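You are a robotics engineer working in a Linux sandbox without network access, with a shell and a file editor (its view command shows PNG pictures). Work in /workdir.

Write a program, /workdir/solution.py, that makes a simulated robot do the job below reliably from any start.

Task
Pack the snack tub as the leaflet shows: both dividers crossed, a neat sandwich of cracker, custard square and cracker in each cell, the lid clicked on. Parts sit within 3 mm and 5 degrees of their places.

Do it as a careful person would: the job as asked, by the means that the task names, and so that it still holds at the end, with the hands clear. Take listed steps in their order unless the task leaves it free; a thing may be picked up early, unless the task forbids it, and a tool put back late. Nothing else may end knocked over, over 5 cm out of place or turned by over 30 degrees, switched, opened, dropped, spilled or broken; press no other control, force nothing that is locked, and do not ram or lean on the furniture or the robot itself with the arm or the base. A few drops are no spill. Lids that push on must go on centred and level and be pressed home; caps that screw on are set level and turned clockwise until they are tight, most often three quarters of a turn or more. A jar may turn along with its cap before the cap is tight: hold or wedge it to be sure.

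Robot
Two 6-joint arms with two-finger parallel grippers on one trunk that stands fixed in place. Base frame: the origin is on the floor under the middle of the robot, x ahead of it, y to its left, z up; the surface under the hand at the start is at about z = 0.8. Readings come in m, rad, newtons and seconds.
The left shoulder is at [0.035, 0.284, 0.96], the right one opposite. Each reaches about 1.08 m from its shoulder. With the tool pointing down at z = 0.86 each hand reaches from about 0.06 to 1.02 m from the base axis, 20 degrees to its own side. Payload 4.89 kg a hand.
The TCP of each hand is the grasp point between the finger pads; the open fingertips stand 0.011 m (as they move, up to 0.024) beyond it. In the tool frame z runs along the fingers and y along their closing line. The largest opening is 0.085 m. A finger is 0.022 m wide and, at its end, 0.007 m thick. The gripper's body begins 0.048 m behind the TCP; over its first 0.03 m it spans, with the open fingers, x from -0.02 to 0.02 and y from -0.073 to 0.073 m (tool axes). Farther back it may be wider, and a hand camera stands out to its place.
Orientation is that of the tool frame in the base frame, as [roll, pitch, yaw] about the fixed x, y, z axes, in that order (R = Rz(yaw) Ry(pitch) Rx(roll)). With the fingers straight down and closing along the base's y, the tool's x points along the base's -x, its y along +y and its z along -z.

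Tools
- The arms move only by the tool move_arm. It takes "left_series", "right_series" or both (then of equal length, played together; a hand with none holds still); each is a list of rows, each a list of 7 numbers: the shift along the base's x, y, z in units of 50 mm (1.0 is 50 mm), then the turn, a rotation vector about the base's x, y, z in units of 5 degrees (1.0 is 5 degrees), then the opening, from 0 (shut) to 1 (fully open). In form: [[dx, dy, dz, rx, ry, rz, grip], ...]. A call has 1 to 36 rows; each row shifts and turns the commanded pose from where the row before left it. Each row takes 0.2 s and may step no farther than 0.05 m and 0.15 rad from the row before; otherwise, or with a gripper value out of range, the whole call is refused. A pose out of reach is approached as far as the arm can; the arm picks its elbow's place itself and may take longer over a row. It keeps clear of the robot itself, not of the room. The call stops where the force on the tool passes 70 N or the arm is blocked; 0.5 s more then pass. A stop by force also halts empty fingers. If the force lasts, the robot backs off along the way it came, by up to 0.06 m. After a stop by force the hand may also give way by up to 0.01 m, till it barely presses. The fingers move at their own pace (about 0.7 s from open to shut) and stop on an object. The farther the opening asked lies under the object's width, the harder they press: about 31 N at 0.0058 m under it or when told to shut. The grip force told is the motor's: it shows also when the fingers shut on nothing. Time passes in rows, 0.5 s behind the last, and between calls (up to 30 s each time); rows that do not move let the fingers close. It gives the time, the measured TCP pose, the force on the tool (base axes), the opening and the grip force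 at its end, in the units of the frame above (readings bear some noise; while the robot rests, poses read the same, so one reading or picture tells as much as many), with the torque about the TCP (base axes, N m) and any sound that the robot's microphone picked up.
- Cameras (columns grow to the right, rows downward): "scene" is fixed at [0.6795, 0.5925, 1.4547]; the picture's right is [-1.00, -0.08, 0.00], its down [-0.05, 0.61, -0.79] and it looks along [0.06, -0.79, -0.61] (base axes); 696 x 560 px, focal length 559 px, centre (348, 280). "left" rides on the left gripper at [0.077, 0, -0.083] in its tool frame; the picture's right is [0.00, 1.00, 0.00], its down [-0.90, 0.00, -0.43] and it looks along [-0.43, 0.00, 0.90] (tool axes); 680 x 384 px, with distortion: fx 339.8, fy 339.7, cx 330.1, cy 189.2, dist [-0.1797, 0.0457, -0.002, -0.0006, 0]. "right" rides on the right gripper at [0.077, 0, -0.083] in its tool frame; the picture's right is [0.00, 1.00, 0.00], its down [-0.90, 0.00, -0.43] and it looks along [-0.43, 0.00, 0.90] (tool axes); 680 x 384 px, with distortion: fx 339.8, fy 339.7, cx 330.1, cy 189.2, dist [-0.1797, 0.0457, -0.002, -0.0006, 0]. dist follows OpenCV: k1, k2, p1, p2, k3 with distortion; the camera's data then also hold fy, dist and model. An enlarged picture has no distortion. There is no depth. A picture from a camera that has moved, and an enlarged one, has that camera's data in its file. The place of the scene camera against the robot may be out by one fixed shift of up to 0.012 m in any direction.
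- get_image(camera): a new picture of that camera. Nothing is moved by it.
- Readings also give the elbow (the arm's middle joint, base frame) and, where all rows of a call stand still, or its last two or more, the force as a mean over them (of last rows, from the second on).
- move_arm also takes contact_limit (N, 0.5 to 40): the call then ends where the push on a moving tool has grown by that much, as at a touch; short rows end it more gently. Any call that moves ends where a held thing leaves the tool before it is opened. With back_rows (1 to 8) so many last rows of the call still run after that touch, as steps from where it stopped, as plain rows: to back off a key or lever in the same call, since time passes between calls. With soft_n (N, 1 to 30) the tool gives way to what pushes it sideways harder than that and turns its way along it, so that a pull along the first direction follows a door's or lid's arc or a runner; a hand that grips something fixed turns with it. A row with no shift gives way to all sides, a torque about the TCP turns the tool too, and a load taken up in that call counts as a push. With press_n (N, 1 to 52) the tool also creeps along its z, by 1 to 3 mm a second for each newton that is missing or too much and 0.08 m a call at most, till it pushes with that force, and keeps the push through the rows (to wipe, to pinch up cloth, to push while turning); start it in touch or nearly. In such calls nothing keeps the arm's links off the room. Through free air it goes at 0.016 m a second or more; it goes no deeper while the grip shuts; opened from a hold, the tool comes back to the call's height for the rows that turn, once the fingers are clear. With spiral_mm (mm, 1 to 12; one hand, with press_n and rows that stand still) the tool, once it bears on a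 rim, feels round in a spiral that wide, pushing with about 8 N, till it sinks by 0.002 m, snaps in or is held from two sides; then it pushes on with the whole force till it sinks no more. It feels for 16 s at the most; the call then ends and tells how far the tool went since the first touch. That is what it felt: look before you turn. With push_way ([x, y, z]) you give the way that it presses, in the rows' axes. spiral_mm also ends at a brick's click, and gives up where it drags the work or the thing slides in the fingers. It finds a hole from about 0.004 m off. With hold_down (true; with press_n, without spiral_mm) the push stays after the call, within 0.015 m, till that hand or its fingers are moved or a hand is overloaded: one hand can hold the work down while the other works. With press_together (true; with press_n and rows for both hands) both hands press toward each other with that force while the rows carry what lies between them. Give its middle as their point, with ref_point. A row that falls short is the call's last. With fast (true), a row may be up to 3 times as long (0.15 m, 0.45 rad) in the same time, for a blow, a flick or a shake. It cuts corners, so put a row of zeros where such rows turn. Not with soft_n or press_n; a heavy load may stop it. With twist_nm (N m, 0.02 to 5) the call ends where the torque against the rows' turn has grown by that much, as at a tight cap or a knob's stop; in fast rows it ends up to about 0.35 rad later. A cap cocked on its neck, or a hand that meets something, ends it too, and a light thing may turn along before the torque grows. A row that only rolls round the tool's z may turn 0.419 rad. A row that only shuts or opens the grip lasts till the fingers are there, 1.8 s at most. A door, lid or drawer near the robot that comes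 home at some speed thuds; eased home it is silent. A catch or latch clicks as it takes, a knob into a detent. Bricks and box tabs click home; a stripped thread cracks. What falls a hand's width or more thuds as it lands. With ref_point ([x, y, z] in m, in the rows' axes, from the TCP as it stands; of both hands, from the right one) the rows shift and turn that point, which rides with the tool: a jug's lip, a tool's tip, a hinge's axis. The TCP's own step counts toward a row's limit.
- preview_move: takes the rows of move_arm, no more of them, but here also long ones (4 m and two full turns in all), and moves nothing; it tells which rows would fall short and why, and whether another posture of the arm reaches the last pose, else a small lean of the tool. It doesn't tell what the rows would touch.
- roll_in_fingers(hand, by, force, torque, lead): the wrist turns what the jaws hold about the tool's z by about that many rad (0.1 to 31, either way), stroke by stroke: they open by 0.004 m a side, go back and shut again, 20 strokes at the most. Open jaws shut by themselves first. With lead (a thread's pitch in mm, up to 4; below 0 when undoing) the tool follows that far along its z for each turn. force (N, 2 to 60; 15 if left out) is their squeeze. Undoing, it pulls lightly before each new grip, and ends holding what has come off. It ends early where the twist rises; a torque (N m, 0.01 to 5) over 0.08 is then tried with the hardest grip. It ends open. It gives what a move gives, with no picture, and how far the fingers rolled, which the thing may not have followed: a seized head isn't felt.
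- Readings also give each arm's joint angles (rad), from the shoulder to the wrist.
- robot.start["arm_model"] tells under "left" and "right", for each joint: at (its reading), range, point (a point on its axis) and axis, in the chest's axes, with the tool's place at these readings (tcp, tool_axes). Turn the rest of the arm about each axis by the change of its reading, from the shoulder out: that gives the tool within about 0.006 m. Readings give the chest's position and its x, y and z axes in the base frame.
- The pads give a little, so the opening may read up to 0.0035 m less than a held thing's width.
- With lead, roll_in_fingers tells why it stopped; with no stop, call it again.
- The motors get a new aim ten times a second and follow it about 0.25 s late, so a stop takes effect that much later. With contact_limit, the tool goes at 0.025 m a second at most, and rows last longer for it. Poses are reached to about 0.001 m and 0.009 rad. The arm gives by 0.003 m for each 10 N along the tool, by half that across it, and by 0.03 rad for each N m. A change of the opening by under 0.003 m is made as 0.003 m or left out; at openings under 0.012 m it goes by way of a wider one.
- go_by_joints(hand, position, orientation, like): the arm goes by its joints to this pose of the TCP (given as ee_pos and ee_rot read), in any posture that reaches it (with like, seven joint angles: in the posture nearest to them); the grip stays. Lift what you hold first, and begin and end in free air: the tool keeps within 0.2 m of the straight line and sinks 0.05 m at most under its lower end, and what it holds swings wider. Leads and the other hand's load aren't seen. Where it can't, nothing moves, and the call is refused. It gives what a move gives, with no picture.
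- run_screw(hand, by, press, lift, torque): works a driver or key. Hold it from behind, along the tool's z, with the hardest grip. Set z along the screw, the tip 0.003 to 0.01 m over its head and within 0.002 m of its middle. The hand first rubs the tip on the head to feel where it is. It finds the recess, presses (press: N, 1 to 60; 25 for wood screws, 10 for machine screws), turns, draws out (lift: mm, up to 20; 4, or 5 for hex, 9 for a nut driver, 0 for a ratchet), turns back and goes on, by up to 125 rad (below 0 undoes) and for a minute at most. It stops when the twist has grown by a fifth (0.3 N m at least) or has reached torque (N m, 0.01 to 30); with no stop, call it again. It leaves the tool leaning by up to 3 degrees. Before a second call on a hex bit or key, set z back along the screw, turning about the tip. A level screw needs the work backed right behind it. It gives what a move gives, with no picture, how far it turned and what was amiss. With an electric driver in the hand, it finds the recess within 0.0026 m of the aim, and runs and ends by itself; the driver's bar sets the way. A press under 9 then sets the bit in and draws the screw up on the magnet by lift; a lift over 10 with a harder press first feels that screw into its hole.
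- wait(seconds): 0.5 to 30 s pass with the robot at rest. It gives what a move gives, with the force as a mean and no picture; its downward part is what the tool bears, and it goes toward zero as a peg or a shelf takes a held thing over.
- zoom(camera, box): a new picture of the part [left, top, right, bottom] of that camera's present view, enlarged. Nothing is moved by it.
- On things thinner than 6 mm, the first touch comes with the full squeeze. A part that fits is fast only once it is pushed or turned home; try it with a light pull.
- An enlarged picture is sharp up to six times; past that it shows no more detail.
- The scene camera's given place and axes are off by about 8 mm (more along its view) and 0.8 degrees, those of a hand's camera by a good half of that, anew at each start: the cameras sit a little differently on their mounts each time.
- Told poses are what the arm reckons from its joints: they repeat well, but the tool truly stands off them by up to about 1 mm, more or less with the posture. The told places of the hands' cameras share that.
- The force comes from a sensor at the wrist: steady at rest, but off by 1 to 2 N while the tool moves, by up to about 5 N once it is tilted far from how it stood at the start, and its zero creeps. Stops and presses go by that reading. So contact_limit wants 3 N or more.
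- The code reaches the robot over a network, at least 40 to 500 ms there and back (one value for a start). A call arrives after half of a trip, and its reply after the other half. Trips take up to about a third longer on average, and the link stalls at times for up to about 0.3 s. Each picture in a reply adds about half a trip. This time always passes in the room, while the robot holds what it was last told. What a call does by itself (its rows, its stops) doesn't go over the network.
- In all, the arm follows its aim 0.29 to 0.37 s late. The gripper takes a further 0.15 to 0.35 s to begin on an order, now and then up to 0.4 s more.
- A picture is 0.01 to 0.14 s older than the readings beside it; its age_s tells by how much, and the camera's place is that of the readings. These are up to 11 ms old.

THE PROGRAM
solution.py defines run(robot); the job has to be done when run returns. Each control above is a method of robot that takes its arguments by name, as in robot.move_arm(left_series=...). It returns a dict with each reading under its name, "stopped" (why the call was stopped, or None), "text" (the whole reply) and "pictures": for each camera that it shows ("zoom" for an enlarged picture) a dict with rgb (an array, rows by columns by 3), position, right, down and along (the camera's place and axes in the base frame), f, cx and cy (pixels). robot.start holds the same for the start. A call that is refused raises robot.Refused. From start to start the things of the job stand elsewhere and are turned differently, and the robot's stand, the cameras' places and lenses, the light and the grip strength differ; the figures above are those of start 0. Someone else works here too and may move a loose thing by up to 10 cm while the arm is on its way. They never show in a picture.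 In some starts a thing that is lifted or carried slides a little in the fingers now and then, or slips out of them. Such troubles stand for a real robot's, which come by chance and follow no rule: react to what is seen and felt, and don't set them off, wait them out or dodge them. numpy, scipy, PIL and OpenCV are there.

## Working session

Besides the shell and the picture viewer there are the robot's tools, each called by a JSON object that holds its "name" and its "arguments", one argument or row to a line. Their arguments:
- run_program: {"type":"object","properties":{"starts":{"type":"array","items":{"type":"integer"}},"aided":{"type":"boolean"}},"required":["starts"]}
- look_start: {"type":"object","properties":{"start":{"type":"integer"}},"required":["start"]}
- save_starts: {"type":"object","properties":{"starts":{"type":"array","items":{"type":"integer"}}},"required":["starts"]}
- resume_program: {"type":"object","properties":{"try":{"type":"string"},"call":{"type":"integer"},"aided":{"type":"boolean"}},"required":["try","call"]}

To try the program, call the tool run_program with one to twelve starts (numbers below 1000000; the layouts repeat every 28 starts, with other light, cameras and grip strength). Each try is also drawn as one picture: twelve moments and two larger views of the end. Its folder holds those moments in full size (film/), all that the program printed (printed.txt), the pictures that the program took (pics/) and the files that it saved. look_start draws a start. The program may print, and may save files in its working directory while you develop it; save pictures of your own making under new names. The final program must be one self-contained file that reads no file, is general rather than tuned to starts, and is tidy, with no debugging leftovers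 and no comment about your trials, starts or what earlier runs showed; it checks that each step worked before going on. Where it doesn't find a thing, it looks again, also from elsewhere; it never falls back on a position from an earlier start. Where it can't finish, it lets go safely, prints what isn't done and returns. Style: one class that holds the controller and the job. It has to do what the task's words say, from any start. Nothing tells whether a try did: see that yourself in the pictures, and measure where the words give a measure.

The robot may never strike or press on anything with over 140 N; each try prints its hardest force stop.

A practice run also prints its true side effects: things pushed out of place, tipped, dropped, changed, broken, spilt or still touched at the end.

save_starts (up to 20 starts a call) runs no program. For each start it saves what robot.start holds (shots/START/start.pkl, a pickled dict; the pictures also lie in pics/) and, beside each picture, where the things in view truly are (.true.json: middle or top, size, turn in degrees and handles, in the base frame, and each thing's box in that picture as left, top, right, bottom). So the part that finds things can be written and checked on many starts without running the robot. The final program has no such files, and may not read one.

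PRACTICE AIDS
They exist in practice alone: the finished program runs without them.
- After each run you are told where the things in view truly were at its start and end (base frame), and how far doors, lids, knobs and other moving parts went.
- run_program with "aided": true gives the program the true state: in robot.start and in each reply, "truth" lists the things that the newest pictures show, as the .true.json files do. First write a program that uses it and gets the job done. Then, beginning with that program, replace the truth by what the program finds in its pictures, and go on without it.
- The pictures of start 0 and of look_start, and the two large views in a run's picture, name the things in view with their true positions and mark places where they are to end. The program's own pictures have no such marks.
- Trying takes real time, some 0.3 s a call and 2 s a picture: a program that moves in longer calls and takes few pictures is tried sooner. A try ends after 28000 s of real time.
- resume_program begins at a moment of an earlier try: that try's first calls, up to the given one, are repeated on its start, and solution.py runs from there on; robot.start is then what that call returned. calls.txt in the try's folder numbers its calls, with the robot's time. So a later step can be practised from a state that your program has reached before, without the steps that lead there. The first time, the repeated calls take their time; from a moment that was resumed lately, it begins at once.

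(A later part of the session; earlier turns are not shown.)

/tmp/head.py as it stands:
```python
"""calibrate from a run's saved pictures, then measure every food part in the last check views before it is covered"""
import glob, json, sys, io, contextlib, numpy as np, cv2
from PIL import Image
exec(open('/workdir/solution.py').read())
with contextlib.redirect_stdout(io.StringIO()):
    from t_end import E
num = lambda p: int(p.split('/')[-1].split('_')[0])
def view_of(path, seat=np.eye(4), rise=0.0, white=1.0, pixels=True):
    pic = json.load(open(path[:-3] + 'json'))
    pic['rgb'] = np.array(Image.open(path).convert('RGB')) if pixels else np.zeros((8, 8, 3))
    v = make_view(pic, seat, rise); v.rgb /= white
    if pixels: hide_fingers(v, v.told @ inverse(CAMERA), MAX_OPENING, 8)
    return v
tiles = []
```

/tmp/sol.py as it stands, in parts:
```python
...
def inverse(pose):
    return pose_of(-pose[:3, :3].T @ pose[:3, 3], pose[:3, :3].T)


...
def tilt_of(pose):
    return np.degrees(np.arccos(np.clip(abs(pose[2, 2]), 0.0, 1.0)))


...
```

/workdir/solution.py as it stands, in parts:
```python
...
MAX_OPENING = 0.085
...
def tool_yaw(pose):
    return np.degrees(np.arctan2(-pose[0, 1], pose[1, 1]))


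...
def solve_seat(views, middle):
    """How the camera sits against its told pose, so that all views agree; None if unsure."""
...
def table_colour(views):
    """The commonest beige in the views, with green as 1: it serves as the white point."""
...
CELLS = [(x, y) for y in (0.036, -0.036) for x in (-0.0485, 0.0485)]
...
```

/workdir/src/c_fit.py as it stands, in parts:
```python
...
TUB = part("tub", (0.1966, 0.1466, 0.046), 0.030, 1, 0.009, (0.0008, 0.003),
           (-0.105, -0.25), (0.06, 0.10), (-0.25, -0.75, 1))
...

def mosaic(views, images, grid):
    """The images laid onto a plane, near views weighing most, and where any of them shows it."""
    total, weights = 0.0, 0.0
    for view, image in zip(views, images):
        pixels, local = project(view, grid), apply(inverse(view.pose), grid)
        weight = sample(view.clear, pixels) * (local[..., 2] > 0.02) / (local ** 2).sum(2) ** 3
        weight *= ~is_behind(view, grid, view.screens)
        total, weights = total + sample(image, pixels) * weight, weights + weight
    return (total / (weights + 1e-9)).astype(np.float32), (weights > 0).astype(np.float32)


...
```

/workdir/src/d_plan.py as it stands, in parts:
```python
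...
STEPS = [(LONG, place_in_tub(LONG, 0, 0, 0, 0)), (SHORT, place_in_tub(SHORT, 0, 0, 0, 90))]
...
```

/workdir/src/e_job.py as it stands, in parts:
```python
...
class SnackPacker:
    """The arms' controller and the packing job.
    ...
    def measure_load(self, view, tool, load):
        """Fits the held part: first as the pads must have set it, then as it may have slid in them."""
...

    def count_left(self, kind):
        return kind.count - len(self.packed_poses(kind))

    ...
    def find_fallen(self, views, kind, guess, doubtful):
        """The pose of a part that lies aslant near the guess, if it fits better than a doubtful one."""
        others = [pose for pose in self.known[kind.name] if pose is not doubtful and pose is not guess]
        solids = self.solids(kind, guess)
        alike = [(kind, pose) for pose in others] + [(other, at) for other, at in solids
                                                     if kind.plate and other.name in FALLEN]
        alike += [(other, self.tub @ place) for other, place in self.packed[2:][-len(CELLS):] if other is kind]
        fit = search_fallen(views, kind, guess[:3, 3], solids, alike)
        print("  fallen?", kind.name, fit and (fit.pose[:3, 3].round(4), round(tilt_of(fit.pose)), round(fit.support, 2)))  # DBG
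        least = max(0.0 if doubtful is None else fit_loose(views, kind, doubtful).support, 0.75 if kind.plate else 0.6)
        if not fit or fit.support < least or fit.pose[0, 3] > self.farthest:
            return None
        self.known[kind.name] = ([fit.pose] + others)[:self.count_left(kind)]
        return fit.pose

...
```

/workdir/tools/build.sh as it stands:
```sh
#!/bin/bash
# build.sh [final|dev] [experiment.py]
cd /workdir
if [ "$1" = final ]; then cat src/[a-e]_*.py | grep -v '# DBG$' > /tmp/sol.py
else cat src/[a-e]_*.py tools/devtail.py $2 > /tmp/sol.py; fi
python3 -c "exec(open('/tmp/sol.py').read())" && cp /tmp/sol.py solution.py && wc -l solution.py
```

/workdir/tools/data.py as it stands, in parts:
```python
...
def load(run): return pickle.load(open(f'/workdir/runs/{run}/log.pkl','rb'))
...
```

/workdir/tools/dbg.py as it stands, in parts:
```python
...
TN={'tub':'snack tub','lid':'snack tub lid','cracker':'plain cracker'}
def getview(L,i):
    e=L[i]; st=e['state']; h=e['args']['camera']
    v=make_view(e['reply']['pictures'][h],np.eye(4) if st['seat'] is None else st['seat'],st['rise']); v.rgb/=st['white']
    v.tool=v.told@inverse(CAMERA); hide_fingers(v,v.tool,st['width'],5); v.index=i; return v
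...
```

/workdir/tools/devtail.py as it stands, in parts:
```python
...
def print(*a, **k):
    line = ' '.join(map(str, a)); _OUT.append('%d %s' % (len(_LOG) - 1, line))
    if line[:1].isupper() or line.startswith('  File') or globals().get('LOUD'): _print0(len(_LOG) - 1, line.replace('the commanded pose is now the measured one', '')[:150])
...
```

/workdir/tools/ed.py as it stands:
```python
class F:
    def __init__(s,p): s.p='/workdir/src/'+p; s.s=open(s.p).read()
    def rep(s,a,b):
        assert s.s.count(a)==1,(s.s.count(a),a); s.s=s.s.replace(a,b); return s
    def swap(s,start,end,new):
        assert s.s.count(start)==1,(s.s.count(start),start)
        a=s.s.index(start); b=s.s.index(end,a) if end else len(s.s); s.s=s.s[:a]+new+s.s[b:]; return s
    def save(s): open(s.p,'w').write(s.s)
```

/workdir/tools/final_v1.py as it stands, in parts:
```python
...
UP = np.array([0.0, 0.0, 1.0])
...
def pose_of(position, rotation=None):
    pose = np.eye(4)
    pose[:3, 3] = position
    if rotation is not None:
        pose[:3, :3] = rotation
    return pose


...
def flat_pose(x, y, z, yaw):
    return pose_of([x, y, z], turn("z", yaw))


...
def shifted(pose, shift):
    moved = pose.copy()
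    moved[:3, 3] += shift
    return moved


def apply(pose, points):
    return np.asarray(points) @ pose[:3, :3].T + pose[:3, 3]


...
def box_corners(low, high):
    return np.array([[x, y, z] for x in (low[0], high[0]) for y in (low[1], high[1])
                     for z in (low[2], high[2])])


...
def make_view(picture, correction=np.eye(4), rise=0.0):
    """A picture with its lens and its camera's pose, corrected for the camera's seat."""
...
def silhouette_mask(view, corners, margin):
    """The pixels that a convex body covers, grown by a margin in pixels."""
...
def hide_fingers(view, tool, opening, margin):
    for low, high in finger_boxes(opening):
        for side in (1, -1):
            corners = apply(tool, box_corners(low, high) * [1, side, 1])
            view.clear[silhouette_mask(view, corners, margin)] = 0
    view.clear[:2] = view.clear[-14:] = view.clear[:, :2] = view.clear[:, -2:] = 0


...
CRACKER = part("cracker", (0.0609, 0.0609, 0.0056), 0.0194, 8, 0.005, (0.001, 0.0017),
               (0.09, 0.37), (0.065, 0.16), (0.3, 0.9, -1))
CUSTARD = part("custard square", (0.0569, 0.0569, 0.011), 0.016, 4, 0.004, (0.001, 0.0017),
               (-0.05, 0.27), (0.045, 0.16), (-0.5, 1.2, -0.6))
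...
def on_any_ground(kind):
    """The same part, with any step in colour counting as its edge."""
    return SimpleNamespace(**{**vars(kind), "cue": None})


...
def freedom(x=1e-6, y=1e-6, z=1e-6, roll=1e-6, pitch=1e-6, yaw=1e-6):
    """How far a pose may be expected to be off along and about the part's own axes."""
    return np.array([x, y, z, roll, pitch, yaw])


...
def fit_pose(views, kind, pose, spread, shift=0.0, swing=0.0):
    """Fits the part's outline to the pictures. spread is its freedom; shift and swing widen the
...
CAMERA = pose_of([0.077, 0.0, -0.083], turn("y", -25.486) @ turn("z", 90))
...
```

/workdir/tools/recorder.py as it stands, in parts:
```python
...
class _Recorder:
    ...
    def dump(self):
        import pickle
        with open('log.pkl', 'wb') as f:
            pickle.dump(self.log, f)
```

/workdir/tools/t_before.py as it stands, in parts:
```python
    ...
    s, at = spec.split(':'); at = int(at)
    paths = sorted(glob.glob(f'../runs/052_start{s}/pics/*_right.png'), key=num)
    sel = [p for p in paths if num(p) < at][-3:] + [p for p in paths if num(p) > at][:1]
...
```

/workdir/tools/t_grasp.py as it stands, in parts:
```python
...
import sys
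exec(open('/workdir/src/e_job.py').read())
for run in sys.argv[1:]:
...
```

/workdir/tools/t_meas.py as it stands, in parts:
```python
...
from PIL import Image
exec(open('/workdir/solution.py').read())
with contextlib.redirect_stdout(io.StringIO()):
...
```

```bash
cd /workdir/tools; cat > t_hold_extract.py <<'EOF'
"""held-food view sequences with their true poses, from the dev logs"""
from dbg import *
import glob, os, pickle
out = []
for run in sorted(os.path.basename(p) for a in sys.argv[1:] for p in glob.glob('../runs/' + a + '*')):
    try: L = load(run)
    except Exception: continue
    seq = None; seen = []
    for i, e in enumerate(L):
        if 'state' not in e: continue
        ld = e['state']['load']; T = e['reply'].get('truth') or []
        tubs = e['state']['known']['tub']
        if not ld or ld[0] not in ('cracker', 'custard square') or not T:
            seq = None
            if tubs and e['stack'][-3:-2] != ['scan']:
                for t in T:
                    for k, (kind, place) in enumerate(STEPS[:14]):
                        if t['name'] == TN.get(kind.name, kind.name) and np.linalg.norm(np.array(t['centre']) - (tubs[0] @ place)[:3, 3]) < 0.005 and k not in seen: seen.append(k)
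            continue
        N = [n for n in e['notes'] if n['by'] == 'measure_load']
        if not N: continue
        h = e['args']['camera']; v = getview(L, i)
        if seq is None:
            seq = dict(run=run, kind=ld[0], first=inverse(v.tool) @ N[0]['prior'], lean=tilt_of(ld[2]), steps=[]); out.append(seq)
        C = [t for t in T if t['name'] == TN.get(ld[0], ld[0])]
        true = min((np.array(t['centre']) for t in C), key=lambda c: np.linalg.norm(c - (v.tool @ ld[1])[:3, 3]), default=None)
        pic = dict(e['reply']['pictures'][h]); pic['rgb'] = np.asarray(pic['rgb'], np.uint8)
        seq['steps'].append(dict(i=i, pic=pic, state={k: e['state'][k] for k in ('seat', 'rise', 'white', 'width')}, tub=tubs[0], packed=max(seen, default=-1) + 1, true=true, where=e['stack'][-2] if e['stack'][-1] == '_look' or e['stack'][-1] == 'look' else e['stack'][-1], stack=e['stack']))
pickle.dump(out, open('/tmp/held.pkl', 'wb'))
print(len(out), sum(len(s['steps']) for s in out), np.unique(np.round([s['lean'] for s in out]), return_counts=True)); print(out[0]['steps'][-1]['stack'])
EOF
time python3 t_hold_extract.py 03 04 051; ls -la /tmp/held.pkl
```

```text
494 1354 (array([ 0.,  5., 10., 15., 20., 30., 50.]), array([417,  46,  13,   6,   8,   2,   2]))
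['lay_food', 'line_up', '_look', 'look']
-rw-r--r-- 1 agent agent 1061798286 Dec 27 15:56 /tmp/held.pkl
real	0m20.434s
user	0m16.335s
sys	0m3.621s
```

```bash
cd /workdir/tools; cat > t_hold.py <<'EOF'
import pickle, copy, sys, json
from multiprocessing import Pool
from PIL import Image
exec(open('/workdir/tools/final_v1.py').read())
S = pickle.load(open('/tmp/held.pkl', 'rb'))
seat, rise, white = pickle.load(open('/tmp/c73.pkl', 'rb'))
def pic73(n):
    p = json.load(open(f'../runs/052_start73/pics/{n}_right.json')); p['rgb'] = np.array(Image.open(f'../runs/052_start73/pics/{n}_right.png').convert('RGB')); return p
for rack, held in ((flat_pose(0.7864, 0.2251, 0.8172, 1.6), (870, 874, 876, 878, 880, 882, 884, 886)), (flat_pose(0.7814, 0.2254, 0.8168, 1.5), (943, 947, 949, 951, 954, 956))):
    tools = [make_view(pic73(n), seat, rise).told @ inverse(CAMERA) for n in held]
    first = inverse(shifted(tools[0], -0.014 * UP)) @ rack; first[1, 3] = 0
    S.append(dict(run='73', kind='cracker', first=first, lean=20, steps=[dict(i=n, pic=pic73(n), state=dict(seat=seat, rise=rise, white=white, width=0.06), tub=flat_pose(0.876, -0.185, 0.823, 93), packed=12, true=(t @ first)[:3, 3], stack=['line_up'] * (n > held[0])) for n, t in zip(held, tools)]))
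def food(view, tool, load, behind, mask, anchor):
    kind, pose = load.kind, tool @ (load.base if anchor else load.pose)
    if mask:
        view = copy.copy(view); view.clear = view.clear.copy()
        for other, at in behind:
            if mask == 2 and other is not kind: continue
            corners = apply(at, box_corners(-other.size / 2, other.size / 2))
            if mask == 2: view.clear[silhouette_mask(view, corners, 1)] = 0
            else:
                m = silhouette_mask(view, corners, 0).astype(np.uint8)
                view.clear[cv2.morphologyEx(m, cv2.MORPH_GRADIENT, np.ones((3, 3))) > 0] = 0
    fit = fit_pose([view], on_any_ground(kind), pose, freedom(x=0.001))
    slid = max((fit_pose([view], on_any_ground(kind), shifted(pose, -sag * UP), freedom(z=0.002, pitch=0.04)) for sag in (0.0025, 0.0045, 0.007)), key=lambda fit: fit.merit)
    if slid.merit > fit.merit + 0.07 and (pose - slid.pose)[2, 3] > 0.0018:
        pose = pose_of(slid.pose[:3, 3], pose[:3, :3]); load.base = inverse(tool) @ pose; load.slid += 1
    elif fit.strength > 0.2:
        pose = fit.pose
    load.pose = inverse(tool) @ pose
    if load.n == 0: load.base = load.pose
    load.n += 1
VARIANTS = [(0, 0), (1, 0), (2, 0), (0, 1), (1, 1), (2, 1)]
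def one(k):
    s = S[k]; kind = CRACKER if s['kind'] == 'cracker' else CUSTARD
    loads = [SimpleNamespace(kind=kind, pose=s['first'], base=s['first'], n=0, slid=0) for _ in VARIANTS]; last = None
    for st in s['steps']:
        v = make_view(st['pic'], st['state']['seat'], st['state']['rise']); v.rgb /= st['state']['white']
        tool = v.told @ inverse(CAMERA); hide_fingers(v, tool, st['state']['width'], 5)
        packed = STEPS[:st['packed']]; v.screens = [(kd, st['tub'] @ pl) for kd, pl in packed[:2]]
        behind = [(kd, st['tub'] @ pl) for kd, pl in packed[2:][-4:]]
        for load, var in zip(loads, VARIANTS): food(v, tool, load, behind, *var)
        if 'line_up' in st['stack'] and st['true'] is not None:
            last = [[*((tool @ l.pose)[:3, 3] - st['true']) @ (tool @ l.pose)[:3, :3] * 1e3, l.slid] for l in loads]
    return last
if __name__ == '__main__':
    with Pool(2) as p: R = p.map(one, range(len(S)), 8)
    K = [k for k, r in enumerate(R) if r is not None and abs(np.array(r)[:, :3]).max() < 25]; A = np.array([R[k] for k in K])
    print(len(K))
    for j, var in enumerate(VARIANTS):
        print(var, 'x rms %.2f z rms %.2f' % (np.sqrt((A[:, j, 0] ** 2).mean()), np.sqrt((A[:, j, 2] ** 2).mean())), '|x|>2:', (abs(A[:, j, 0]) > 2).sum(), '>3:', (abs(A[:, j, 0]) > 3).sum(), '|z|>2.5:', (abs(A[:, j, 2]) > 2.5).sum(), 'slid', (A[:, j, 3] > 0).sum())
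    for k, a in zip(K, A):
        if np.ptp(a[:, 0]) > 1.0 or np.ptp(a[:, 2]) > 1.5 or abs(a[:, 0]).max() > 2.3: print(S[k]['run'], S[k]['steps'][0]['i'], S[k]['kind'][:7], round(S[k]['lean']), len(S[k]['steps']), ' | '.join('%.1f %.1f%s' % (r[0], r[2], '*' * int(r[3])) for r in a))
EOF
time python3 t_hold.py
```

```text
415
(0, 0) x rms 0.95 z rms 0.75 |x|>2: 9 >3: 2 |z|>2.5: 3 slid 18
(1, 0) x rms 0.90 z rms 0.71 |x|>2: 7 >3: 1 |z|>2.5: 2 slid 16
(2, 0) x rms 0.94 z rms 0.82 |x|>2: 8 >3: 1 |z|>2.5: 7 slid 25
(0, 1) x rms 0.88 z rms 0.77 |x|>2: 6 >3: 0 |z|>2.5: 4 slid 15
(1, 1) x rms 0.89 z rms 0.75 |x|>2: 6 >3: 0 |z|>2.5: 3 slid 16
(2, 1) x rms 0.89 z rms 0.81 |x|>2: 5 >3: 0 |z|>2.5: 6 slid 24
037_start1 487 cracker 0 6 -0.1 -1.3* | -0.0 -1.4* | 1.7 -3.2* | -0.1 -1.3* | -0.0 -1.4* | 1.4 -3.2*
037_start1 867 custard 0 2 -2.3 0.4 | -2.4 0.4 | -2.8 0.4 | -2.3 0.4 | -2.4 0.4 | -2.8 0.4
037_start12 580 cracker 10 2 -1.4 1.5 | -1.5 1.5 | 1.9 -1.9* | -1.4 1.5 | -1.5 1.5 | 1.9 -1.9*
037_start12 908 custard 0 2 0.1 0.3 | 0.1 0.3 | 2.4 -2.4* | 0.1 0.3 | 0.1 0.3 | 2.4 -2.4*
037_start12 1292 cracker 20 3 0.8 0.6 | 0.8 0.6 | 1.7 -1.5* | 0.8 0.6 | 0.8 0.6 | 1.7 -1.5*
037_start6 1071 cracker 15 3 -1.6 0.6 | -1.6 0.6 | -0.6 0.6 | -1.6 0.6 | -1.6 0.6 | -0.7 0.6
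038_start48 737 cracker 20 6 1.7 -2.1* | -1.4 -0.0 | -1.2 -0.0 | 0.6 -0.0 | -1.4 -0.0 | -1.2 -0.0
038_start49 742 cracker 0 2 -0.5 0.7 | -0.5 0.7 | 0.9 -1.2* | -0.5 0.7 | -0.5 0.7 | 0.9 -1.2*
038_start49 864 cracker 10 3 1.9 -1.9* | 1.9 -1.9* | 1.4 -2.9* | 1.1 -5.4* | 1.1 -5.5* | 1.4 -2.9*
046_start0 658 custard 0 3 0.8 -0.7 | 0.8 -0.7 | 1.8 -3.4* | 0.8 -0.7 | 0.8 -0.7 | 1.8 -3.4*
046_start2 825 cracker 5 5 -0.8 0.7* | -0.8 0.7* | 1.0 -0.3** | -0.6 0.7* | -0.6 0.7* | 1.1 1.7*
046_start2 882 cracker 5 3 -0.1 -0.5* | -0.0 -0.7* | 1.8 -1.0* | -0.1 -0.5* | -0.0 -0.7* | 1.8 -1.0*
047_start11 623 cracker 0 3 2.9 -2.7* | 2.9 -2.7* | 1.6 -2.7* | 2.8 -2.7* | 2.8 -2.7* | 1.7 -2.7*
047_start11 1061 cracker 0 3 0.3 -0.6 | 0.3 -0.6 | 0.6 -2.9* | 0.3 -0.6 | 0.3 -0.6 | 0.4 -0.6
047_start14 896 custard 0 3 -1.2 0.4 | -1.2 0.4 | -0.6 -4.1* | -1.2 0.4 | -1.2 0.4 | -0.6 -4.1*
047_start15 760 custard 0 3 2.5 -1.3 | 2.5 -1.3 | 2.4 -1.3 | 2.5 -1.3 | 2.5 -1.3 | 2.5 -1.3
047_start15 805 custard 0 3 -1.1 3.1 | 1.8 -0.5* | 1.7 -0.2* | -0.9 3.1 | 1.8 -0.5* | 1.7 -0.2*
047_start15 878 custard 0 2 0.3 1.3 | 0.3 1.3 | 0.5 -1.2* | 0.3 1.3 | 0.3 1.3 | 0.5 -1.2*
051_start18 540 custard 0 3 -3.0 3.0 | -3.1 3.0 | -3.0 3.0 | -2.8 3.0 | -2.8 3.0 | -2.8 3.0
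051_start26 478 cracker 0 2 0.0 -0.0 | 0.0 -0.0 | -0.0 -2.1* | 0.0 -0.0 | 0.0 -0.0 | -0.0 -2.1*
73 870 cracker 20 8 4.3 -2.0* | 0.7 -0.0 | 5.5 0.0 | 0.2 -0.0 | 0.5 -0.0 | -0.3 -0.0
73 943 cracker 20 6 4.5 -2.3* | 0.8 0.0 | 2.8 0.0 | 0.7 0.0 | 0.7 0.0 | 0.7 0.0
real	1m55.673s
user	3m44.384s
sys	0m1.114s
```

```bash
cd /workdir/tools; cat > /tmp/e.py <<'EOF'
from ed import F
F('c_fit.py').rep('''def mosaic(views, images, grid):
''','''def without_outlines(view, parts):
    """A copy of the view in which the outlines of these parts (kind and pose) are hidden."""
    clear = view.clear.copy()
    for kind, pose in parts:
        body = silhouette_mask(view, apply(pose, box_corners(-kind.size / 2, kind.size / 2)), 0)
        clear[cv2.morphologyEx(body.astype(np.uint8), cv2.MORPH_GRADIENT, np.ones((3, 3))) > 0] = 0
    return SimpleNamespace(**{**vars(view), "clear": clear})


def mosaic(views, images, grid):
''').save()
F('e_job.py').rep('''            fit = fit_pose([view], on_any_ground(kind), pose, freedom(x=0.001))
            slid = max((fit_pose([view], on_any_ground(kind), shifted(pose, -sag * UP), freedom(z=0.002, pitch=0.04))
''','''            # The edges of the food that shows behind it could be taken for its own.
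            plain = without_outlines(view, self.topmost_food())
            fit = fit_pose([plain], on_any_ground(kind), pose, freedom(x=0.001))
            slid = max((fit_pose([plain], on_any_ground(kind), shifted(pose, -sag * UP), freedom(z=0.002, pitch=0.04))
''').rep('''        alike += [(other, self.tub @ place) for other, place in self.packed[2:][-len(CELLS):] if other is kind]
''','''        alike += [(other, at) for other, at in self.topmost_food() if other is kind]
''').rep('''    def count_left(self, kind):
''','''    def topmost_food(self):
        """The kind and pose of the packed food that lies uppermost in each cell."""
        return [(kind, self.tub @ place) for kind, place in self.packed[2:][-len(CELLS):]]

    def count_left(self, kind):
''').save()
EOF
PYTHONPATH=.:$PYTHONPATH python3 /tmp/e.py; ./build.sh final; diff final_v1.py ../solution.py; cat > /tmp/t73c.py <<'EOF'
exec(open('/tmp/head.py').read())
import pickle; seat, rise, white = pickle.load(open('/tmp/c73.pkl', 'rb'))
job = SnackPacker.__new__(SnackPacker); job.packed = STEPS[:12]; job.known = {TUB.name: [flat_pose(0.876, -0.185, 0.823, 93)]}
def V(n):
    pic = json.load(open(f'../runs/052_start73/pics/{n}_right.json')); pic['rgb'] = np.array(Image.open(f'../runs/052_start73/pics/{n}_right.png').convert('RGB'))
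    v = make_view(pic, seat, rise); v.rgb /= white; v.tool = v.told @ inverse(CAMERA); hide_fingers(v, v.tool, 0.06, 5); return v
first = inverse(shifted(V(870).tool, -0.014 * UP)) @ flat_pose(0.7864, 0.2251, 0.8172, 1.6); first[1, 3] = 0
load = SimpleNamespace(kind=CRACKER, pose=first.copy())
for n in (870, 874, 876, 878, 880, 882, 884, 886):
    v = V(n); job.measure_load(v, v.tool, load); print(n, ((inverse(first) @ load.pose)[:3, 3] * 1e3).round(1))
EOF
PYTHONPATH=.:$PYTHONPATH python3 /tmp/t73c.py; rm /tmp/held.pkl
```

```text
1905 solution.py
315a316,324
> def without_outlines(view, parts):
>     """A copy of the view in which the outlines of these parts (kind and pose) are hidden."""
>     clear = view.clear.copy()
>     for kind, pose in parts:
>         body = silhouette_mask(view, apply(pose, box_corners(-kind.size / 2, kind.size / 2)), 0)
>         clear[cv2.morphologyEx(body.astype(np.uint8), cv2.MORPH_GRADIENT, np.ones((3, 3))) > 0] = 0
>     return SimpleNamespace(**{**vars(view), "clear": clear})
> 
> 
1078,1079c1087,1090
<             fit = fit_pose([view], on_any_ground(kind), pose, freedom(x=0.001))
<             slid = max((fit_pose([view], on_any_ground(kind), shifted(pose, -sag * UP), freedom(z=0.002, pitch=0.04))
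---
>             # The edges of the food that shows behind it could be taken for its own.
>             plain = without_outlines(view, self.topmost_food())
>             fit = fit_pose([plain], on_any_ground(kind), pose, freedom(x=0.001))
>             slid = max((fit_pose([plain], on_any_ground(kind), shifted(pose, -sag * UP), freedom(z=0.002, pitch=0.04))
1186a1198,1201
>     def topmost_food(self):
>         """The kind and pose of the packed food that lies uppermost in each cell."""
>         return [(kind, self.tub @ place) for kind, place in self.packed[2:][-len(CELLS):]]
> 
1241c1256
<         alike += [(other, self.tub @ place) for other, place in self.packed[2:][-len(CELLS):] if other is kind]
---
>         alike += [(other, at) for other, at in self.topmost_food() if other is kind]
870 [ 0.1  0.  -0. ]
874 [ 0.6 -0.  -0. ]
876 [ 0.6 -0.  -0. ]
878 [ 0.6 -0.  -0. ]
880 [ 0.6 -0.  -0. ]
882 [ 0.6 -0.  -0. ]
884 [ 0.6 -0.  -0. ]
886 [ 0.7 -0.  -0. ]
```

{"name": "run_program", "arguments": {
  "starts": [56,57,58,60,62,63,65,66,74,101]
}}

```text
start 56: the program ran to its end; ended at 1646 s after 956 calls; force stops 0; side effects: none; picture: runs/053_start56/film.png
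truly, at the start (base frame, m): snack tub middle [0.894, -0.205, 0.823], turned 91.0 degrees; long divider middle [0.891, -0.437, 0.823], turned -104.0 degrees; short divider middle [0.836, -0.424, 0.823], turned -104.0 degrees; plain cracker middle [0.662, 0.111, 0.817], turned -90.0 degrees; plain cracker middle [0.732, 0.109, 0.817], turned -90.0 degrees; custard square middle [0.649, -0.247, 0.813], turned -93.0 degrees; plain cracker middle [0.66, 0.021, 0.817], turned -92.0 degrees; plain cracker middle [0.73, 0.019, 0.817], turned -93.0 degrees; custard square middle [0.74, -0.354, 0.813], turned -19.0 degrees; plain cracker middle [0.658, -0.069, 0.817], turned -92.0 degrees; plain cracker middle [0.728, -0.071, 0.817], turned -93.0 degrees; custard square middle [0.718, -0.471, 0.805], turned 70.0 degrees; plain cracker middle [0.657, -0.159, 0.817], turned -89.0 degrees; plain cracker middle [0.727, -0.161, 0.817], turned -90.0 degrees; custard square middle [0.759, -0.254, 0.813], turned 168.0 degrees; snack tub lid middle [0.898, 0.083, 0.814], turned -87.0 degrees
truly, at the end (base frame, m): snack tub middle [0.893, -0.204, 0.823], turned 91.0 degrees; long divider middle [0.893, -0.204, 0.819], turned -89.0 degrees; plain cracker middle [0.855, -0.156, 0.823], turned -89.0 degrees; custard square middle [0.857, -0.155, 0.815], turned -89.0 degrees; plain cracker middle [0.855, -0.155, 0.807], turned -89.0 degrees; plain cracker middle [0.928, -0.154, 0.807], turned -89.0 degrees; snack tub lid middle [0.893, -0.204, 0.852], turned -89.0 degrees; custard board middle [0.684, -0.316, 0.804], turned -93.0 degrees
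Looking again: the cracker doesn't sit right.
The tub is packed and its lid is on.

start 57: the program ran to its end; ended at 1626 s after 931 calls; force stops 0; side effects: none; picture: runs/053_start57/film.png
truly, at the start (base frame, m): snack tub middle [0.826, -0.005, 0.823], turned -91.0 degrees; long divider middle [0.862, -0.26, 0.823], turned -76.0 degrees; short divider middle [0.808, -0.273, 0.823], turned -76.0 degrees; plain cracker middle [0.601, 0.276, 0.817], turned -91.0 degrees; plain cracker middle [0.671, 0.273, 0.817], turned -91.0 degrees; custard square middle [0.665, -0.358, 0.805], turned -91.0 degrees; plain cracker middle [0.597, 0.186, 0.817], turned -93.0 degrees; plain cracker middle [0.667, 0.183, 0.817], turned -95.0 degrees; custard square middle [0.704, -0.236, 0.813], turned -90.0 degrees; plain cracker middle [0.594, 0.096, 0.817], turned -93.0 degrees; plain cracker middle [0.664, 0.093, 0.817], turned -95.0 degrees; custard square middle [0.573, -0.104, 0.813], turned -38.0 degrees; plain cracker middle [0.59, 0.006, 0.817], turned -90.0 degrees; plain cracker middle [0.66, 0.003, 0.817], turned -92.0 degrees; custard square middle [0.625, -0.218, 0.813], turned -79.0 degrees; snack tub lid middle [0.801, 0.238, 0.814], turned -94.0 degrees
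truly, at the end (base frame, m): snack tub middle [0.798, -0.016, 0.823], turned -92.0 degrees; long divider middle [0.798, -0.016, 0.819], turned -92.0 degrees; short divider middle [0.798, -0.016, 0.819], turned -2.0 degrees; plain cracker middle [0.761, -0.063, 0.823], turned -91.0 degrees; plain cracker middle [0.763, 0.034, 0.823], turned -91.0 degrees; custard square middle [0.761, -0.064, 0.815], turned -92.0 degrees; plain cracker middle [0.762, 0.034, 0.807], turned -92.0 degrees; custard square middle [0.763, 0.034, 0.815], turned -2.0 degrees; plain cracker middle [0.76, -0.063, 0.807], turned -91.0 degrees; plain cracker middle [0.832, -0.065, 0.807], turned -91.0 degrees; snack tub lid middle [0.798, -0.016, 0.852], turned -92.0 degrees; torn margarine pouch middle [0.696, -0.7, 0.804], its own corners [[0.778, -0.771, 0.802], [0.75, -0.617, 0.82], [0.62, -0.628, 0.802], [0.635, -0.789, 0.802]], 100% lying open
The tub is packed and its lid is on.

start 58: the program ran to its end; ended at 3200 s after 1521 calls; force stops 0; side effects: none; picture: runs/053_start58/film.png
truly, at the start (base frame, m): snack tub middle [0.941, -0.07, 0.823], turned -92.0 degrees; long divider middle [0.955, -0.303, 0.823], turned -105.0 degrees; short divider middle [0.901, -0.288, 0.823], turned -105.0 degrees; plain cracker middle [0.678, 0.25, 0.817], turned -88.0 degrees; plain cracker middle [0.748, 0.25, 0.817], turned -88.0 degrees; custard square middle [0.797, -0.31, 0.812], turned 83.0 degrees; plain cracker middle [0.678, 0.16, 0.817], turned -91.0 degrees; plain cracker middle [0.748, 0.16, 0.817], turned -92.0 degrees; custard square middle [0.725, -0.246, 0.813], turned 85.0 degrees; plain cracker middle [0.679, 0.07, 0.817], turned -90.0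 degrees; plain cracker middle [0.749, 0.07, 0.817], turned -92.0 degrees; custard square middle [0.749, -0.412, 0.805], turned -86.0 degrees; plain cracker middle [0.679, -0.02, 0.817], turned -87.0 degrees; plain cracker middle [0.749, -0.02, 0.817], turned -89.0 degrees; custard square middle [0.679, -0.148, 0.813], turned -129.0 degrees; snack tub lid middle [0.931, 0.184, 0.814], turned -63.0 degrees
truly, at the end (base frame, m): snack tub middle [0.89, -0.089, 0.823], turned -81.0 degrees; short divider middle [0.891, -0.089, 0.819], turned -171.0 degrees; plain cracker middle [0.862, -0.142, 0.823], turned -82.0 degrees; plain cracker middle [0.846, -0.046, 0.823], turned -82.0 degrees; plain cracker middle [0.862, -0.143, 0.807], turned -82.0 degrees; custard square middle [0.862, -0.143, 0.815], turned -81.0 degrees; plain cracker middle [0.848, -0.046, 0.807], turned -81.0 degrees; custard square middle [0.848, -0.046, 0.815], turned -171.0 degrees; snack tub lid middle [0.89, -0.089, 0.852], turned -82.0 degrees
Looking again: the short divider doesn't find its grooves.
Looking again: the cracker doesn't sit right.
The tub is packed and its lid is on.

start 60: the program ran to its end; ended at 2016 s after 1089 calls; force stops 0; side effects: none; picture: runs/053_start60/film.png
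truly, at the start (base frame, m): snack tub middle [0.898, -0.11, 0.823], turned -90.0 degrees; long divider middle [0.896, -0.407, 0.823], turned -75.0 degrees; short divider middle [0.842, -0.421, 0.823], turned -75.0 degrees; plain cracker middle [0.646, 0.176, 0.817], turned -90.0 degrees; plain cracker middle [0.716, 0.174, 0.817], turned -90.0 degrees; custard square middle [0.728, -0.242, 0.813], turned -96.0 degrees; plain cracker middle [0.643, 0.086, 0.817], turned -93.0 degrees; plain cracker middle [0.713, 0.084, 0.817], turned -94.0 degrees; custard square middle [0.741, -0.344, 0.813], turned -138.0 degrees; plain cracker middle [0.641, -0.004, 0.817], turned -92.0 degrees; plain cracker middle [0.71, -0.006, 0.817], turned -94.0 degrees; custard square middle [0.656, -0.173, 0.811], turned 179.0 degrees; plain cracker middle [0.638, -0.094, 0.817], turned -89.0 degrees; plain cracker middle [0.708, -0.096, 0.817], turned -91.0 degrees; custard square middle [0.631, -0.382, 0.812], turned -180.0 degrees; snack tub lid middle [0.901, 0.151, 0.814], turned -99.0 degrees
truly, at the end (base frame, m): snack tub middle [0.855, -0.124, 0.823], turned -90.0 degrees; long divider middle [0.854, -0.125, 0.819], turned -91.0 degrees; short divider middle [0.854, -0.124, 0.819], turned 0.0 degrees; plain cracker middle [0.817, -0.172, 0.823], turned -90.0 degrees; plain cracker middle [0.818, -0.074, 0.823], turned -90.0 degrees; plain cracker middle [0.819, -0.075, 0.807], turned -90.0 degrees; plain cracker middle [0.819, -0.172, 0.807], turned -90.0 degrees; custard square middle [0.819, -0.074, 0.815], turned 89.0 degrees; custard square middle [0.819, -0.172, 0.815], turned -91.0 degrees; snack tub lid middle [0.855, -0.124, 0.852], turned -91.0 degrees;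 custard board middle [0.689, -0.285, 0.804], turned -96.0 degrees
Looking again: the arm was stopped: stopped in row 5 (right hand): the held thing left the tool; the commanded pose is now the measured one.
The tub is packed and its lid is on.

start 62: the program ran to its end; ended at 2568 s after 1284 calls; force stops 0; side effects: none; picture: runs/053_start62/film.png
truly, at the start (base frame, m): snack tub middle [0.864, -0.09, 0.823], turned -90.0 degrees; long divider middle [0.923, -0.32, 0.823], turned -63.0 degrees; short divider middle [0.873, -0.345, 0.823], turned -63.0 degrees; plain cracker middle [0.65, 0.273, 0.817], turned -92.0 degrees; plain cracker middle [0.719, 0.268, 0.817], turned -92.0 degrees; custard square middle [0.73, -0.154, 0.813], turned -33.0 degrees; plain cracker middle [0.644, 0.183, 0.817], turned -95.0 degrees; plain cracker middle [0.714, 0.179, 0.817], turned -96.0 degrees; custard square middle [0.739, -0.329, 0.813], turned 28.0 degrees; plain cracker middle [0.638, 0.093, 0.817], turned -94.0 degrees; plain cracker middle [0.708, 0.089, 0.817], turned -96.0 degrees; custard square middle [0.615, -0.196, 0.812], turned -174.0 degrees; plain cracker middle [0.632, 0.003, 0.817], turned -91.0 degrees; plain cracker middle [0.702, -0.001, 0.817], turned -93.0 degrees; custard square middle [0.654, -0.276, 0.813], turned -92.0 degrees; snack tub lid middle [0.866, 0.201, 0.814], turned -93.0 degrees
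truly, at the end (base frame, m): snack tub middle [0.85, -0.095, 0.823], turned -75.0 degrees; long divider middle [0.851, -0.096, 0.819], turned -76.0 degrees; short divider middle [0.85, -0.096, 0.819], turned 15.0 degrees; custard square middle [0.73, -0.154, 0.813], turned -33.0 degrees; plain cracker middle [0.714, 0.179, 0.817], turned -96.0 degrees; custard square middle [0.739, -0.329, 0.813], turned 28.0 degrees; plain cracker middle [0.708, 0.089, 0.817], turned -96.0 degrees; custard square middle [0.615, -0.196, 0.812], turned -174.0 degrees; plain cracker middle [0.632, 0.003, 0.817], turned -91.0 degrees; plain cracker middle [0.873, -0.04, 0.807], turned -75.0 degrees; custard square middle [0.654, -0.276, 0.813], turned -92.0 degrees; snack tub lid middle [0.866, 0.201, 0.814], turned -93.0 degrees; custard board middle [0.688, -0.23, 0.804], turned -90.0 degrees
Looking again: the cracker doesn't sit right.
Looking again: the cracker doesn't sit right.
Looking again: the cracker doesn't sit right.
Looking again: the cracker doesn't sit right.
Looking again: the cracker doesn't sit right.
Looking again: the cracker doesn't sit right.
Looking again: the cracker doesn't sit right.
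Looking again: the cracker doesn't sit right.
Looking again: the cracker doesn't sit right.
Looking again: the cracker doesn't sit right.
Looking again: the cracker doesn't sit right.
Looking again: the cracker doesn't sit right.
Stopped: the cracker could not be put in its place. Not packed: cracker, cracker, cracker, cracker, custard square, custard square, custard square, custard square, cracker, cracker, cracker, cracker, lid.

start 63: the program ran to its end; ended at 1928 s after 971 calls; force stops 0; side effects: none; picture: runs/053_start63/film.png
truly, at the start (base frame, m): snack tub middle [0.929, -0.167, 0.823], turned -88.0 degrees; long divider middle [0.922, -0.411, 0.823], turned -53.0 degrees; short divider middle [0.878, -0.444, 0.823], turned -53.0 degrees; plain cracker middle [0.702, 0.146, 0.817], turned -87.0 degrees; plain cracker middle [0.772, 0.147, 0.817], turned -87.0 degrees; custard square middle [0.747, -0.466, 0.805], turned 150.0 degrees; plain cracker middle [0.704, 0.056, 0.817], turned -90.0 degrees; plain cracker middle [0.774, 0.057, 0.817], turned -91.0 degrees; custard square middle [0.758, -0.358, 0.813], turned -94.0 degrees; plain cracker middle [0.706, -0.034, 0.817], turned -89.0 degrees; plain cracker middle [0.776, -0.033, 0.817], turned -91.0 degrees; custard square middle [0.703, -0.233, 0.813], turned -16.0 degrees; plain cracker middle [0.708, -0.124, 0.817], turned -86.0 degrees; plain cracker middle [0.778, -0.123, 0.817], turned -88.0 degrees; custard square middle [0.69, -0.355, 0.813], turned -94.0 degrees; snack tub lid middle [0.947, 0.087, 0.814], turned -100.0 degrees
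truly, at the end (base frame, m): snack tub middle [0.899, -0.182, 0.823], turned -88.0 degrees; long divider middle [0.899, -0.182, 0.819], turned -88.0 degrees; short divider middle [0.898, -0.182, 0.819], turned 2.0 degrees; plain cracker middle [0.861, -0.135, 0.823], turned -88.0 degrees; plain cracker middle [0.937, -0.229, 0.823], turned -88.0 degrees; plain cracker middle [0.86, -0.135, 0.807], turned -88.0 degrees; plain cracker middle [0.932, -0.132, 0.807], turned -88.0 degrees; custard square middle [0.862, -0.135, 0.815], turned -88.0 degrees; snack tub lid middle [0.899, -0.182, 0.852], turned -88.0 degrees; custard board middle [0.727, -0.311, 0.804], turned -93.0 degrees
Looking again: the custard square has moved.
The tub is packed and its lid is on.

start 65: the program ran to its end; ended at 1597 s after 896 calls; force stops 0; side effects: none; picture: runs/053_start65/film.png
truly, at the start (base frame, m): snack tub middle [0.833, -0.232, 0.823], turned -87.0 degrees; long divider middle [0.854, -0.445, 0.823], turned -91.0 degrees; short divider middle [0.798, -0.445, 0.823], turned -91.0 degrees; plain cracker middle [0.6, 0.134, 0.817], turned -88.0 degrees; plain cracker middle [0.67, 0.134, 0.817], turned -88.0 degrees; custard square middle [0.688, -0.293, 0.813], turned -81.0 degrees; plain cracker middle [0.601, 0.044, 0.817], turned -91.0 degrees; plain cracker middle [0.671, 0.044, 0.817], turned -92.0 degrees; custard square middle [0.672, -0.426, 0.813], turned -91.0 degrees; plain cracker middle [0.602, -0.046, 0.817], turned -90.0 degrees; plain cracker middle [0.672, -0.046, 0.817], turned -92.0 degrees; custard square middle [0.584, -0.412, 0.813], turned 167.0 degrees; plain cracker middle [0.602, -0.136, 0.817], turned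 -87.0 degrees; plain cracker middle [0.672, -0.136, 0.817], turned -89.0 degrees; custard square middle [0.625, -0.559, 0.805], turned 95.0 degrees; snack tub lid middle [0.861, 0.028, 0.814], turned -75.0 degrees
truly, at the end (base frame, m): snack tub middle [0.833, -0.233, 0.823], turned -88.0 degrees; long divider middle [0.833, -0.234, 0.819], turned -88.0 degrees; plain cracker middle [0.795, -0.187, 0.823], turned -88.0 degrees; plain cracker middle [0.799, -0.283, 0.807], turned -88.0 degrees; plain cracker middle [0.872, -0.28, 0.807], turned -88.0 degrees; custard square middle [0.794, -0.186, 0.815], turned -178.0 degrees; plain cracker middle [0.793, -0.187, 0.807], turned -87.0 degrees; custard square middle [0.799, -0.283, 0.815], turned 92.0 degrees; snack tub lid middle [0.833, -0.233, 0.852], turned -88.0 degrees; custard board middle [0.638, -0.38, 0.804], turned -90.0 degrees
Looking again: the arm was stopped: stopped in row 21 (right hand): the held thing left the tool; the commanded pose is now the measured one.
The tub is packed and its lid is on.

start 66: the program ran to its end; ended at 1797 s after 1038 calls; force stops 0; side effects: none; picture: runs/053_start66/film.png
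truly, at the start (base frame, m): snack tub middle [0.892, -0.162, 0.823], turned -99.0 degrees; long divider middle [0.9, -0.416, 0.823], turned -70.0 degrees; short divider middle [0.848, -0.435, 0.823], turned -70.0 degrees; plain cracker middle [0.653, 0.175, 0.817], turned -88.0 degrees; plain cracker middle [0.723, 0.175, 0.817], turned -88.0 degrees; custard square middle [0.728, -0.18, 0.813], turned 123.0 degrees; plain cracker middle [0.653, 0.085, 0.817], turned -91.0 degrees; plain cracker middle [0.723, 0.085, 0.817], turned -92.0 degrees; custard square middle [0.623, -0.412, 0.81], turned -48.0 degrees; plain cracker middle [0.653, -0.005, 0.817], turned -90.0 degrees; plain cracker middle [0.723, -0.005, 0.817], turned -92.0 degrees; custard square middle [0.615, -0.241, 0.813], turned -104.0 degrees; plain cracker middle [0.653, -0.095, 0.817], turned -88.0 degrees; plain cracker middle [0.723, -0.095, 0.817], turned -89.0 degrees; custard square middle [0.734, -0.285, 0.813], turned -31.0 degrees; snack tub lid middle [0.921, 0.133, 0.814], turned -62.0 degrees
truly, at the end (base frame, m): snack tub middle [0.867, -0.166, 0.823], turned -93.0 degrees; plain cracker middle [0.828, -0.212, 0.823], turned 177.0 degrees; plain cracker middle [0.833, -0.115, 0.823], turned -93.0 degrees; custard square middle [0.828, -0.212, 0.815], turned -3.0 degrees; plain cracker middle [0.829, -0.213, 0.807], turned -93.0 degrees; custard square middle [0.835, -0.116, 0.815], turned -93.0 degrees; plain cracker middle [0.834, -0.116, 0.807], turned -93.0 degrees; snack tub lid middle [0.867, -0.166, 0.852], turned -93.0 degrees; custard board middle [0.688, -0.28, 0.804], turned -90.0 degrees
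Looking again: the arm was stopped: stopped in row 7 (right hand): the held thing left the tool; the commanded pose is now the measured one.
Looking again: the arm was stopped: stopped in row 4 (right hand): the held thing left the tool; the commanded pose is now the measured one.
Looking again: the arm was stopped: stopped in row 10 (right hand): the held thing left the tool; the commanded pose is now the measured one.
The tub is packed and its lid is on.

start 74: the program ran to its end; ended at 1556 s after 847 calls; force stops 0; side effects: none; picture: runs/053_start74/film.png
truly, at the start (base frame, m): snack tub middle [0.882, -0.229, 0.823], turned -87.0 degrees; long divider middle [0.923, -0.438, 0.823], turned -73.0 degrees; short divider middle [0.869, -0.455, 0.823], turned -73.0 degrees; plain cracker middle [0.63, 0.065, 0.817], turned -87.0 degrees; plain cracker middle [0.7, 0.067, 0.817], turned -87.0 degrees; custard square middle [0.758, -0.589, 0.805], turned -85.0 degrees; plain cracker middle [0.633, -0.025, 0.817], turned -89.0 degrees; plain cracker middle [0.703, -0.023, 0.817], turned -90.0 degrees; custard square middle [0.707, -0.43, 0.813], turned -95.0 degrees; plain cracker middle [0.635, -0.115, 0.817], turned -89.0 degrees; plain cracker middle [0.705, -0.113, 0.817], turned -91.0 degrees; custard square middle [0.677, -0.353, 0.813], turned -12.0 degrees; plain cracker middle [0.638, -0.205, 0.817], turned -86.0 degrees; plain cracker middle [0.708, -0.203, 0.817], turned -88.0 degrees; custard square middle [0.639, -0.425, 0.813], turned -96.0 degrees; snack tub lid middle [0.873, 0.036, 0.814], turned -85.0 degrees
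truly, at the end (base frame, m): snack tub middle [0.881, -0.228, 0.823], turned -87.0 degrees; plain cracker middle [0.847, -0.279, 0.823], turned -87.0 degrees; custard square middle [0.847, -0.278, 0.815], turned -87.0 degrees; plain cracker middle [0.843, -0.182, 0.807], turned -87.0 degrees; plain cracker middle [0.848, -0.279, 0.807], turned -86.0 degrees; plain cracker middle [0.915, -0.178, 0.807], turned -86.0 degrees; plain cracker middle [0.92, -0.275, 0.807], turned -86.0 degrees; snack tub lid middle [0.881, -0.228, 0.852], turned -87.0 degrees; custard board middle [0.676, -0.382, 0.804], turned -95.0 degrees
The tub is packed and its lid is on.

start 101: the program ran to its end; ended at 1710 s after 933 calls; force stops 0; side effects: none; picture: runs/053_start101/film.png
truly, at the start (base frame, m): snack tub middle [0.923, -0.156, 0.823], turned -97.0 degrees; long divider middle [0.961, -0.394, 0.823], turned -63.0 degrees; short divider middle [0.911, -0.419, 0.823], turned -63.0 degrees; plain cracker middle [0.718, 0.225, 0.817], turned -89.0 degrees; plain cracker middle [0.788, 0.224, 0.817], turned -89.0 degrees; custard square middle [0.805, -0.453, 0.805], turned 91.0 degrees; plain cracker middle [0.717, 0.135, 0.817], turned -91.0 degrees; plain cracker middle [0.787, 0.134, 0.817], turned -93.0 degrees; custard square middle [0.776, -0.364, 0.813], turned 168.0 degrees; plain cracker middle [0.717, 0.045, 0.817], turned -91.0 degrees; plain cracker middle [0.787, 0.044, 0.817], turned -93.0 degrees; custard square middle [0.722, -0.203, 0.813], turned 153.0 degrees; plain cracker middle [0.716, -0.045, 0.817], turned -88.0 degrees; plain cracker middle [0.786, -0.046, 0.817], turned -90.0 degrees; custard square middle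 [0.662, -0.327, 0.813], turned -80.0 degrees; snack tub lid middle [0.915, 0.103, 0.814], turned -90.0 degrees
truly, at the end (base frame, m): snack tub middle [0.884, -0.177, 0.823], turned -77.0 degrees; long divider middle [0.884, -0.176, 0.819], turned -77.0 degrees; plain cracker middle [0.859, -0.232, 0.823], turned -77.0 degrees; plain cracker middle [0.838, -0.138, 0.823], turned -77.0 degrees; custard square middle [0.838, -0.137, 0.815], turned 103.0 degrees; plain cracker middle [0.93, -0.216, 0.823], turned -77.0 degrees; plain cracker middle [0.907, -0.121, 0.823], turned -77.0 degrees; plain cracker middle [0.858, -0.231, 0.807], turned -77.0 degrees; plain cracker middle [0.838, -0.138, 0.807], turned -77.0 degrees; plain cracker middle [0.929, -0.216, 0.807], turned -77.0 degrees; custard square middle [0.859, -0.232, 0.815], turned -167.0 degrees; snack tub lid middle [0.884, -0.177, 0.852], turned -77.0 degrees
Looking again: the tub has moved.
The tub is packed and its lid is on.
```

```bash
cd /workdir/tools; cat > u.py <<'EOF'
"""helpers for unaided runs: recalibrate from the saved pictures"""
import glob, json, sys, os, pickle, numpy as np, cv2
from PIL import Image
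exec(open(os.environ.get('SOL', '/workdir/solution.py')).read())
num = lambda p: int(p.split('/')[-1].split('_')[0])
class Run:
    def __init__(s, name):
        s.dir = f'/workdir/runs/{name}/pics/'; s.paths = {num(p): p for p in sorted(glob.glob(s.dir + '*_right.png'), key=num) if num(p) > 0}; s.ids = list(s.paths)
        s.seat, s.rise, s.white = np.eye(4), 0.0, 1.0; cache = f'/tmp/cal_{name}.pkl'
        if not os.path.exists(cache):
            cal = [s.view(n) for n in s.ids[:11]]; white = table_colour(cal[:2])
            middle = apply(cal[2].pose, [0, 0, 0.20]); middle[2] = CRACKER.top
            solved = solve_seat(cal[2:] + cal[:2], middle); h = solved.points[abs(solved.points[:, 2] - CRACKER.top) < 0.006, 2]
            pickle.dump((solved.seat, CRACKER.top - np.median(h), white), open(cache, 'wb'))
        s.seat, s.rise, s.white = pickle.load(open(cache, 'rb'))
    def view(s, n, opening=MAX_OPENING, pixels=True):
        p = s.paths[n]; pic = json.load(open(p[:-3] + 'json')); pic['rgb'] = np.array(Image.open(p).convert('RGB')) if pixels else np.zeros((8, 8, 3))
        v = make_view(pic, s.seat, s.rise); v.rgb /= s.white; v.tool = v.told @ inverse(CAMERA); v.n = n
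        if pixels: hide_fingers(v, v.tool, opening, 5)
        return v
    def listing(s, a, b):
        for n in s.ids:
            if a <= n <= b:
                v = s.view(n, pixels=False); t = v.tool; aim = apply(v.pose, [0, 0, (0.82 - v.pose[2, 3]) / v.pose[2, 2]])
                print(n, t[:3, 3].round(4), 'yaw %.0f tilt %.0f aim' % (tool_yaw(t), tilt_of(t)), aim[:2].round(3))
    def sheet(s, ids, cols=4, w=476):
        ims = []
        for n in ids:
            im = np.array(Image.open(s.paths[n]).convert('RGB').resize((w, w * 384 // 680))); cv2.putText(im, f"#{n}", (4, 18), 0, 0.6, (255, 0, 0), 2); ims.append(im)
        ims += [0 * ims[0]] * (-len(ims) % cols)
        Image.fromarray(np.vstack([np.hstack(ims[i:i + cols]) for i in range(0, len(ims), cols)])).save('/workdir/view/a.png')
EOF
python3 - <<'EOF'
exec(open('u.py').read())
r = Run('053_start62'); left = sorted(num(p) for p in glob.glob(r.dir + '*_left.png')); print(left[14:])
a = left[14]; r.listing(a - 45, a + 75)
EOF
```

```text
[513, 515, 587, 589, 658, 660, 734, 736, 811, 813, 890, 892, 967, 969, 1041, 1043, 1118, 1120, 1194, 1196, 1271, 1273]
469 [ 0.7023 -0.0015  0.8685] yaw -3 tilt 0 aim [ 0.694 -0.001]
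471 [ 0.7027 -0.0011  0.8412] yaw -3 tilt 0 aim [ 0.681 -0.   ]
479 [ 0.7026 -0.0013  0.8472] yaw -3 tilt 0 aim [ 0.684 -0.001]
483 [ 0.8723 -0.0405  0.8704] yaw 15 tilt 0 aim [ 0.865 -0.043]
497 [ 0.8559 -0.1039  0.9597] yaw -58 tilt 15 aim [ 0.854 -0.101]
500 [ 0.8482 -0.0867  0.9587] yaw 102 tilt 14 aim [ 0.85  -0.088]
518 [ 0.6198 -0.0998  1.0795] yaw 30 tilt 0 aim [ 0.7   -0.055]
520 [ 0.8195 -0.1204  1.0813] yaw 30 tilt 12 aim [ 0.963 -0.038]
522 [ 0.8198 -0.4498  1.0799] yaw 30 tilt 12 aim [ 0.962 -0.368]
524 [ 0.5995 -0.4504  1.0797] yaw 30 tilt 0 aim [ 0.679 -0.404]
527 [ 0.848  -0.0876  0.9578] yaw 102 tilt 15 aim [ 0.85 -0.09]
529 [ 0.8571 -0.1035  0.9603] yaw -57 tilt 15 aim [ 0.855 -0.101]
531 [ 0.8556 -0.1037  0.9592] yaw -57 tilt 15 aim [ 0.853 -0.101]
533 [ 0.8483 -0.0859  0.9586] yaw 103 tilt 15 aim [ 0.85  -0.088]
535 [ 0.8599 -0.0387  0.8987] yaw 95 tilt 8 aim [ 0.861 -0.044]
537 [ 0.8658 -0.0515  0.8988] yaw -45 tilt 8 aim [ 0.862 -0.048]
539 [ 8.450e-01 -2.000e-04  9.375e-01] yaw -55 tilt 10 aim [ 0.872 -0.041]
541 [ 0.8286 -0.0612  0.936 ] yaw 25 tilt 10 aim [ 0.873 -0.042]
543 [ 0.8853 -0.0889  0.9369] yaw 105 tilt 10 aim [ 0.873 -0.042]
545 [ 0.8572 -0.027   0.8932] yaw 105 tilt 15 aim [ 0.862 -0.041]
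547 [ 0.8685 -0.0609  0.8932] yaw -55 tilt 16 aim [ 0.859 -0.048]
571 [ 0.8558 -0.1042  0.9586] yaw -58 tilt 15 aim [ 0.854 -0.103]
573 [ 0.8486 -0.0864  0.9583] yaw 102 tilt 15 aim [ 0.851 -0.09 ]
```

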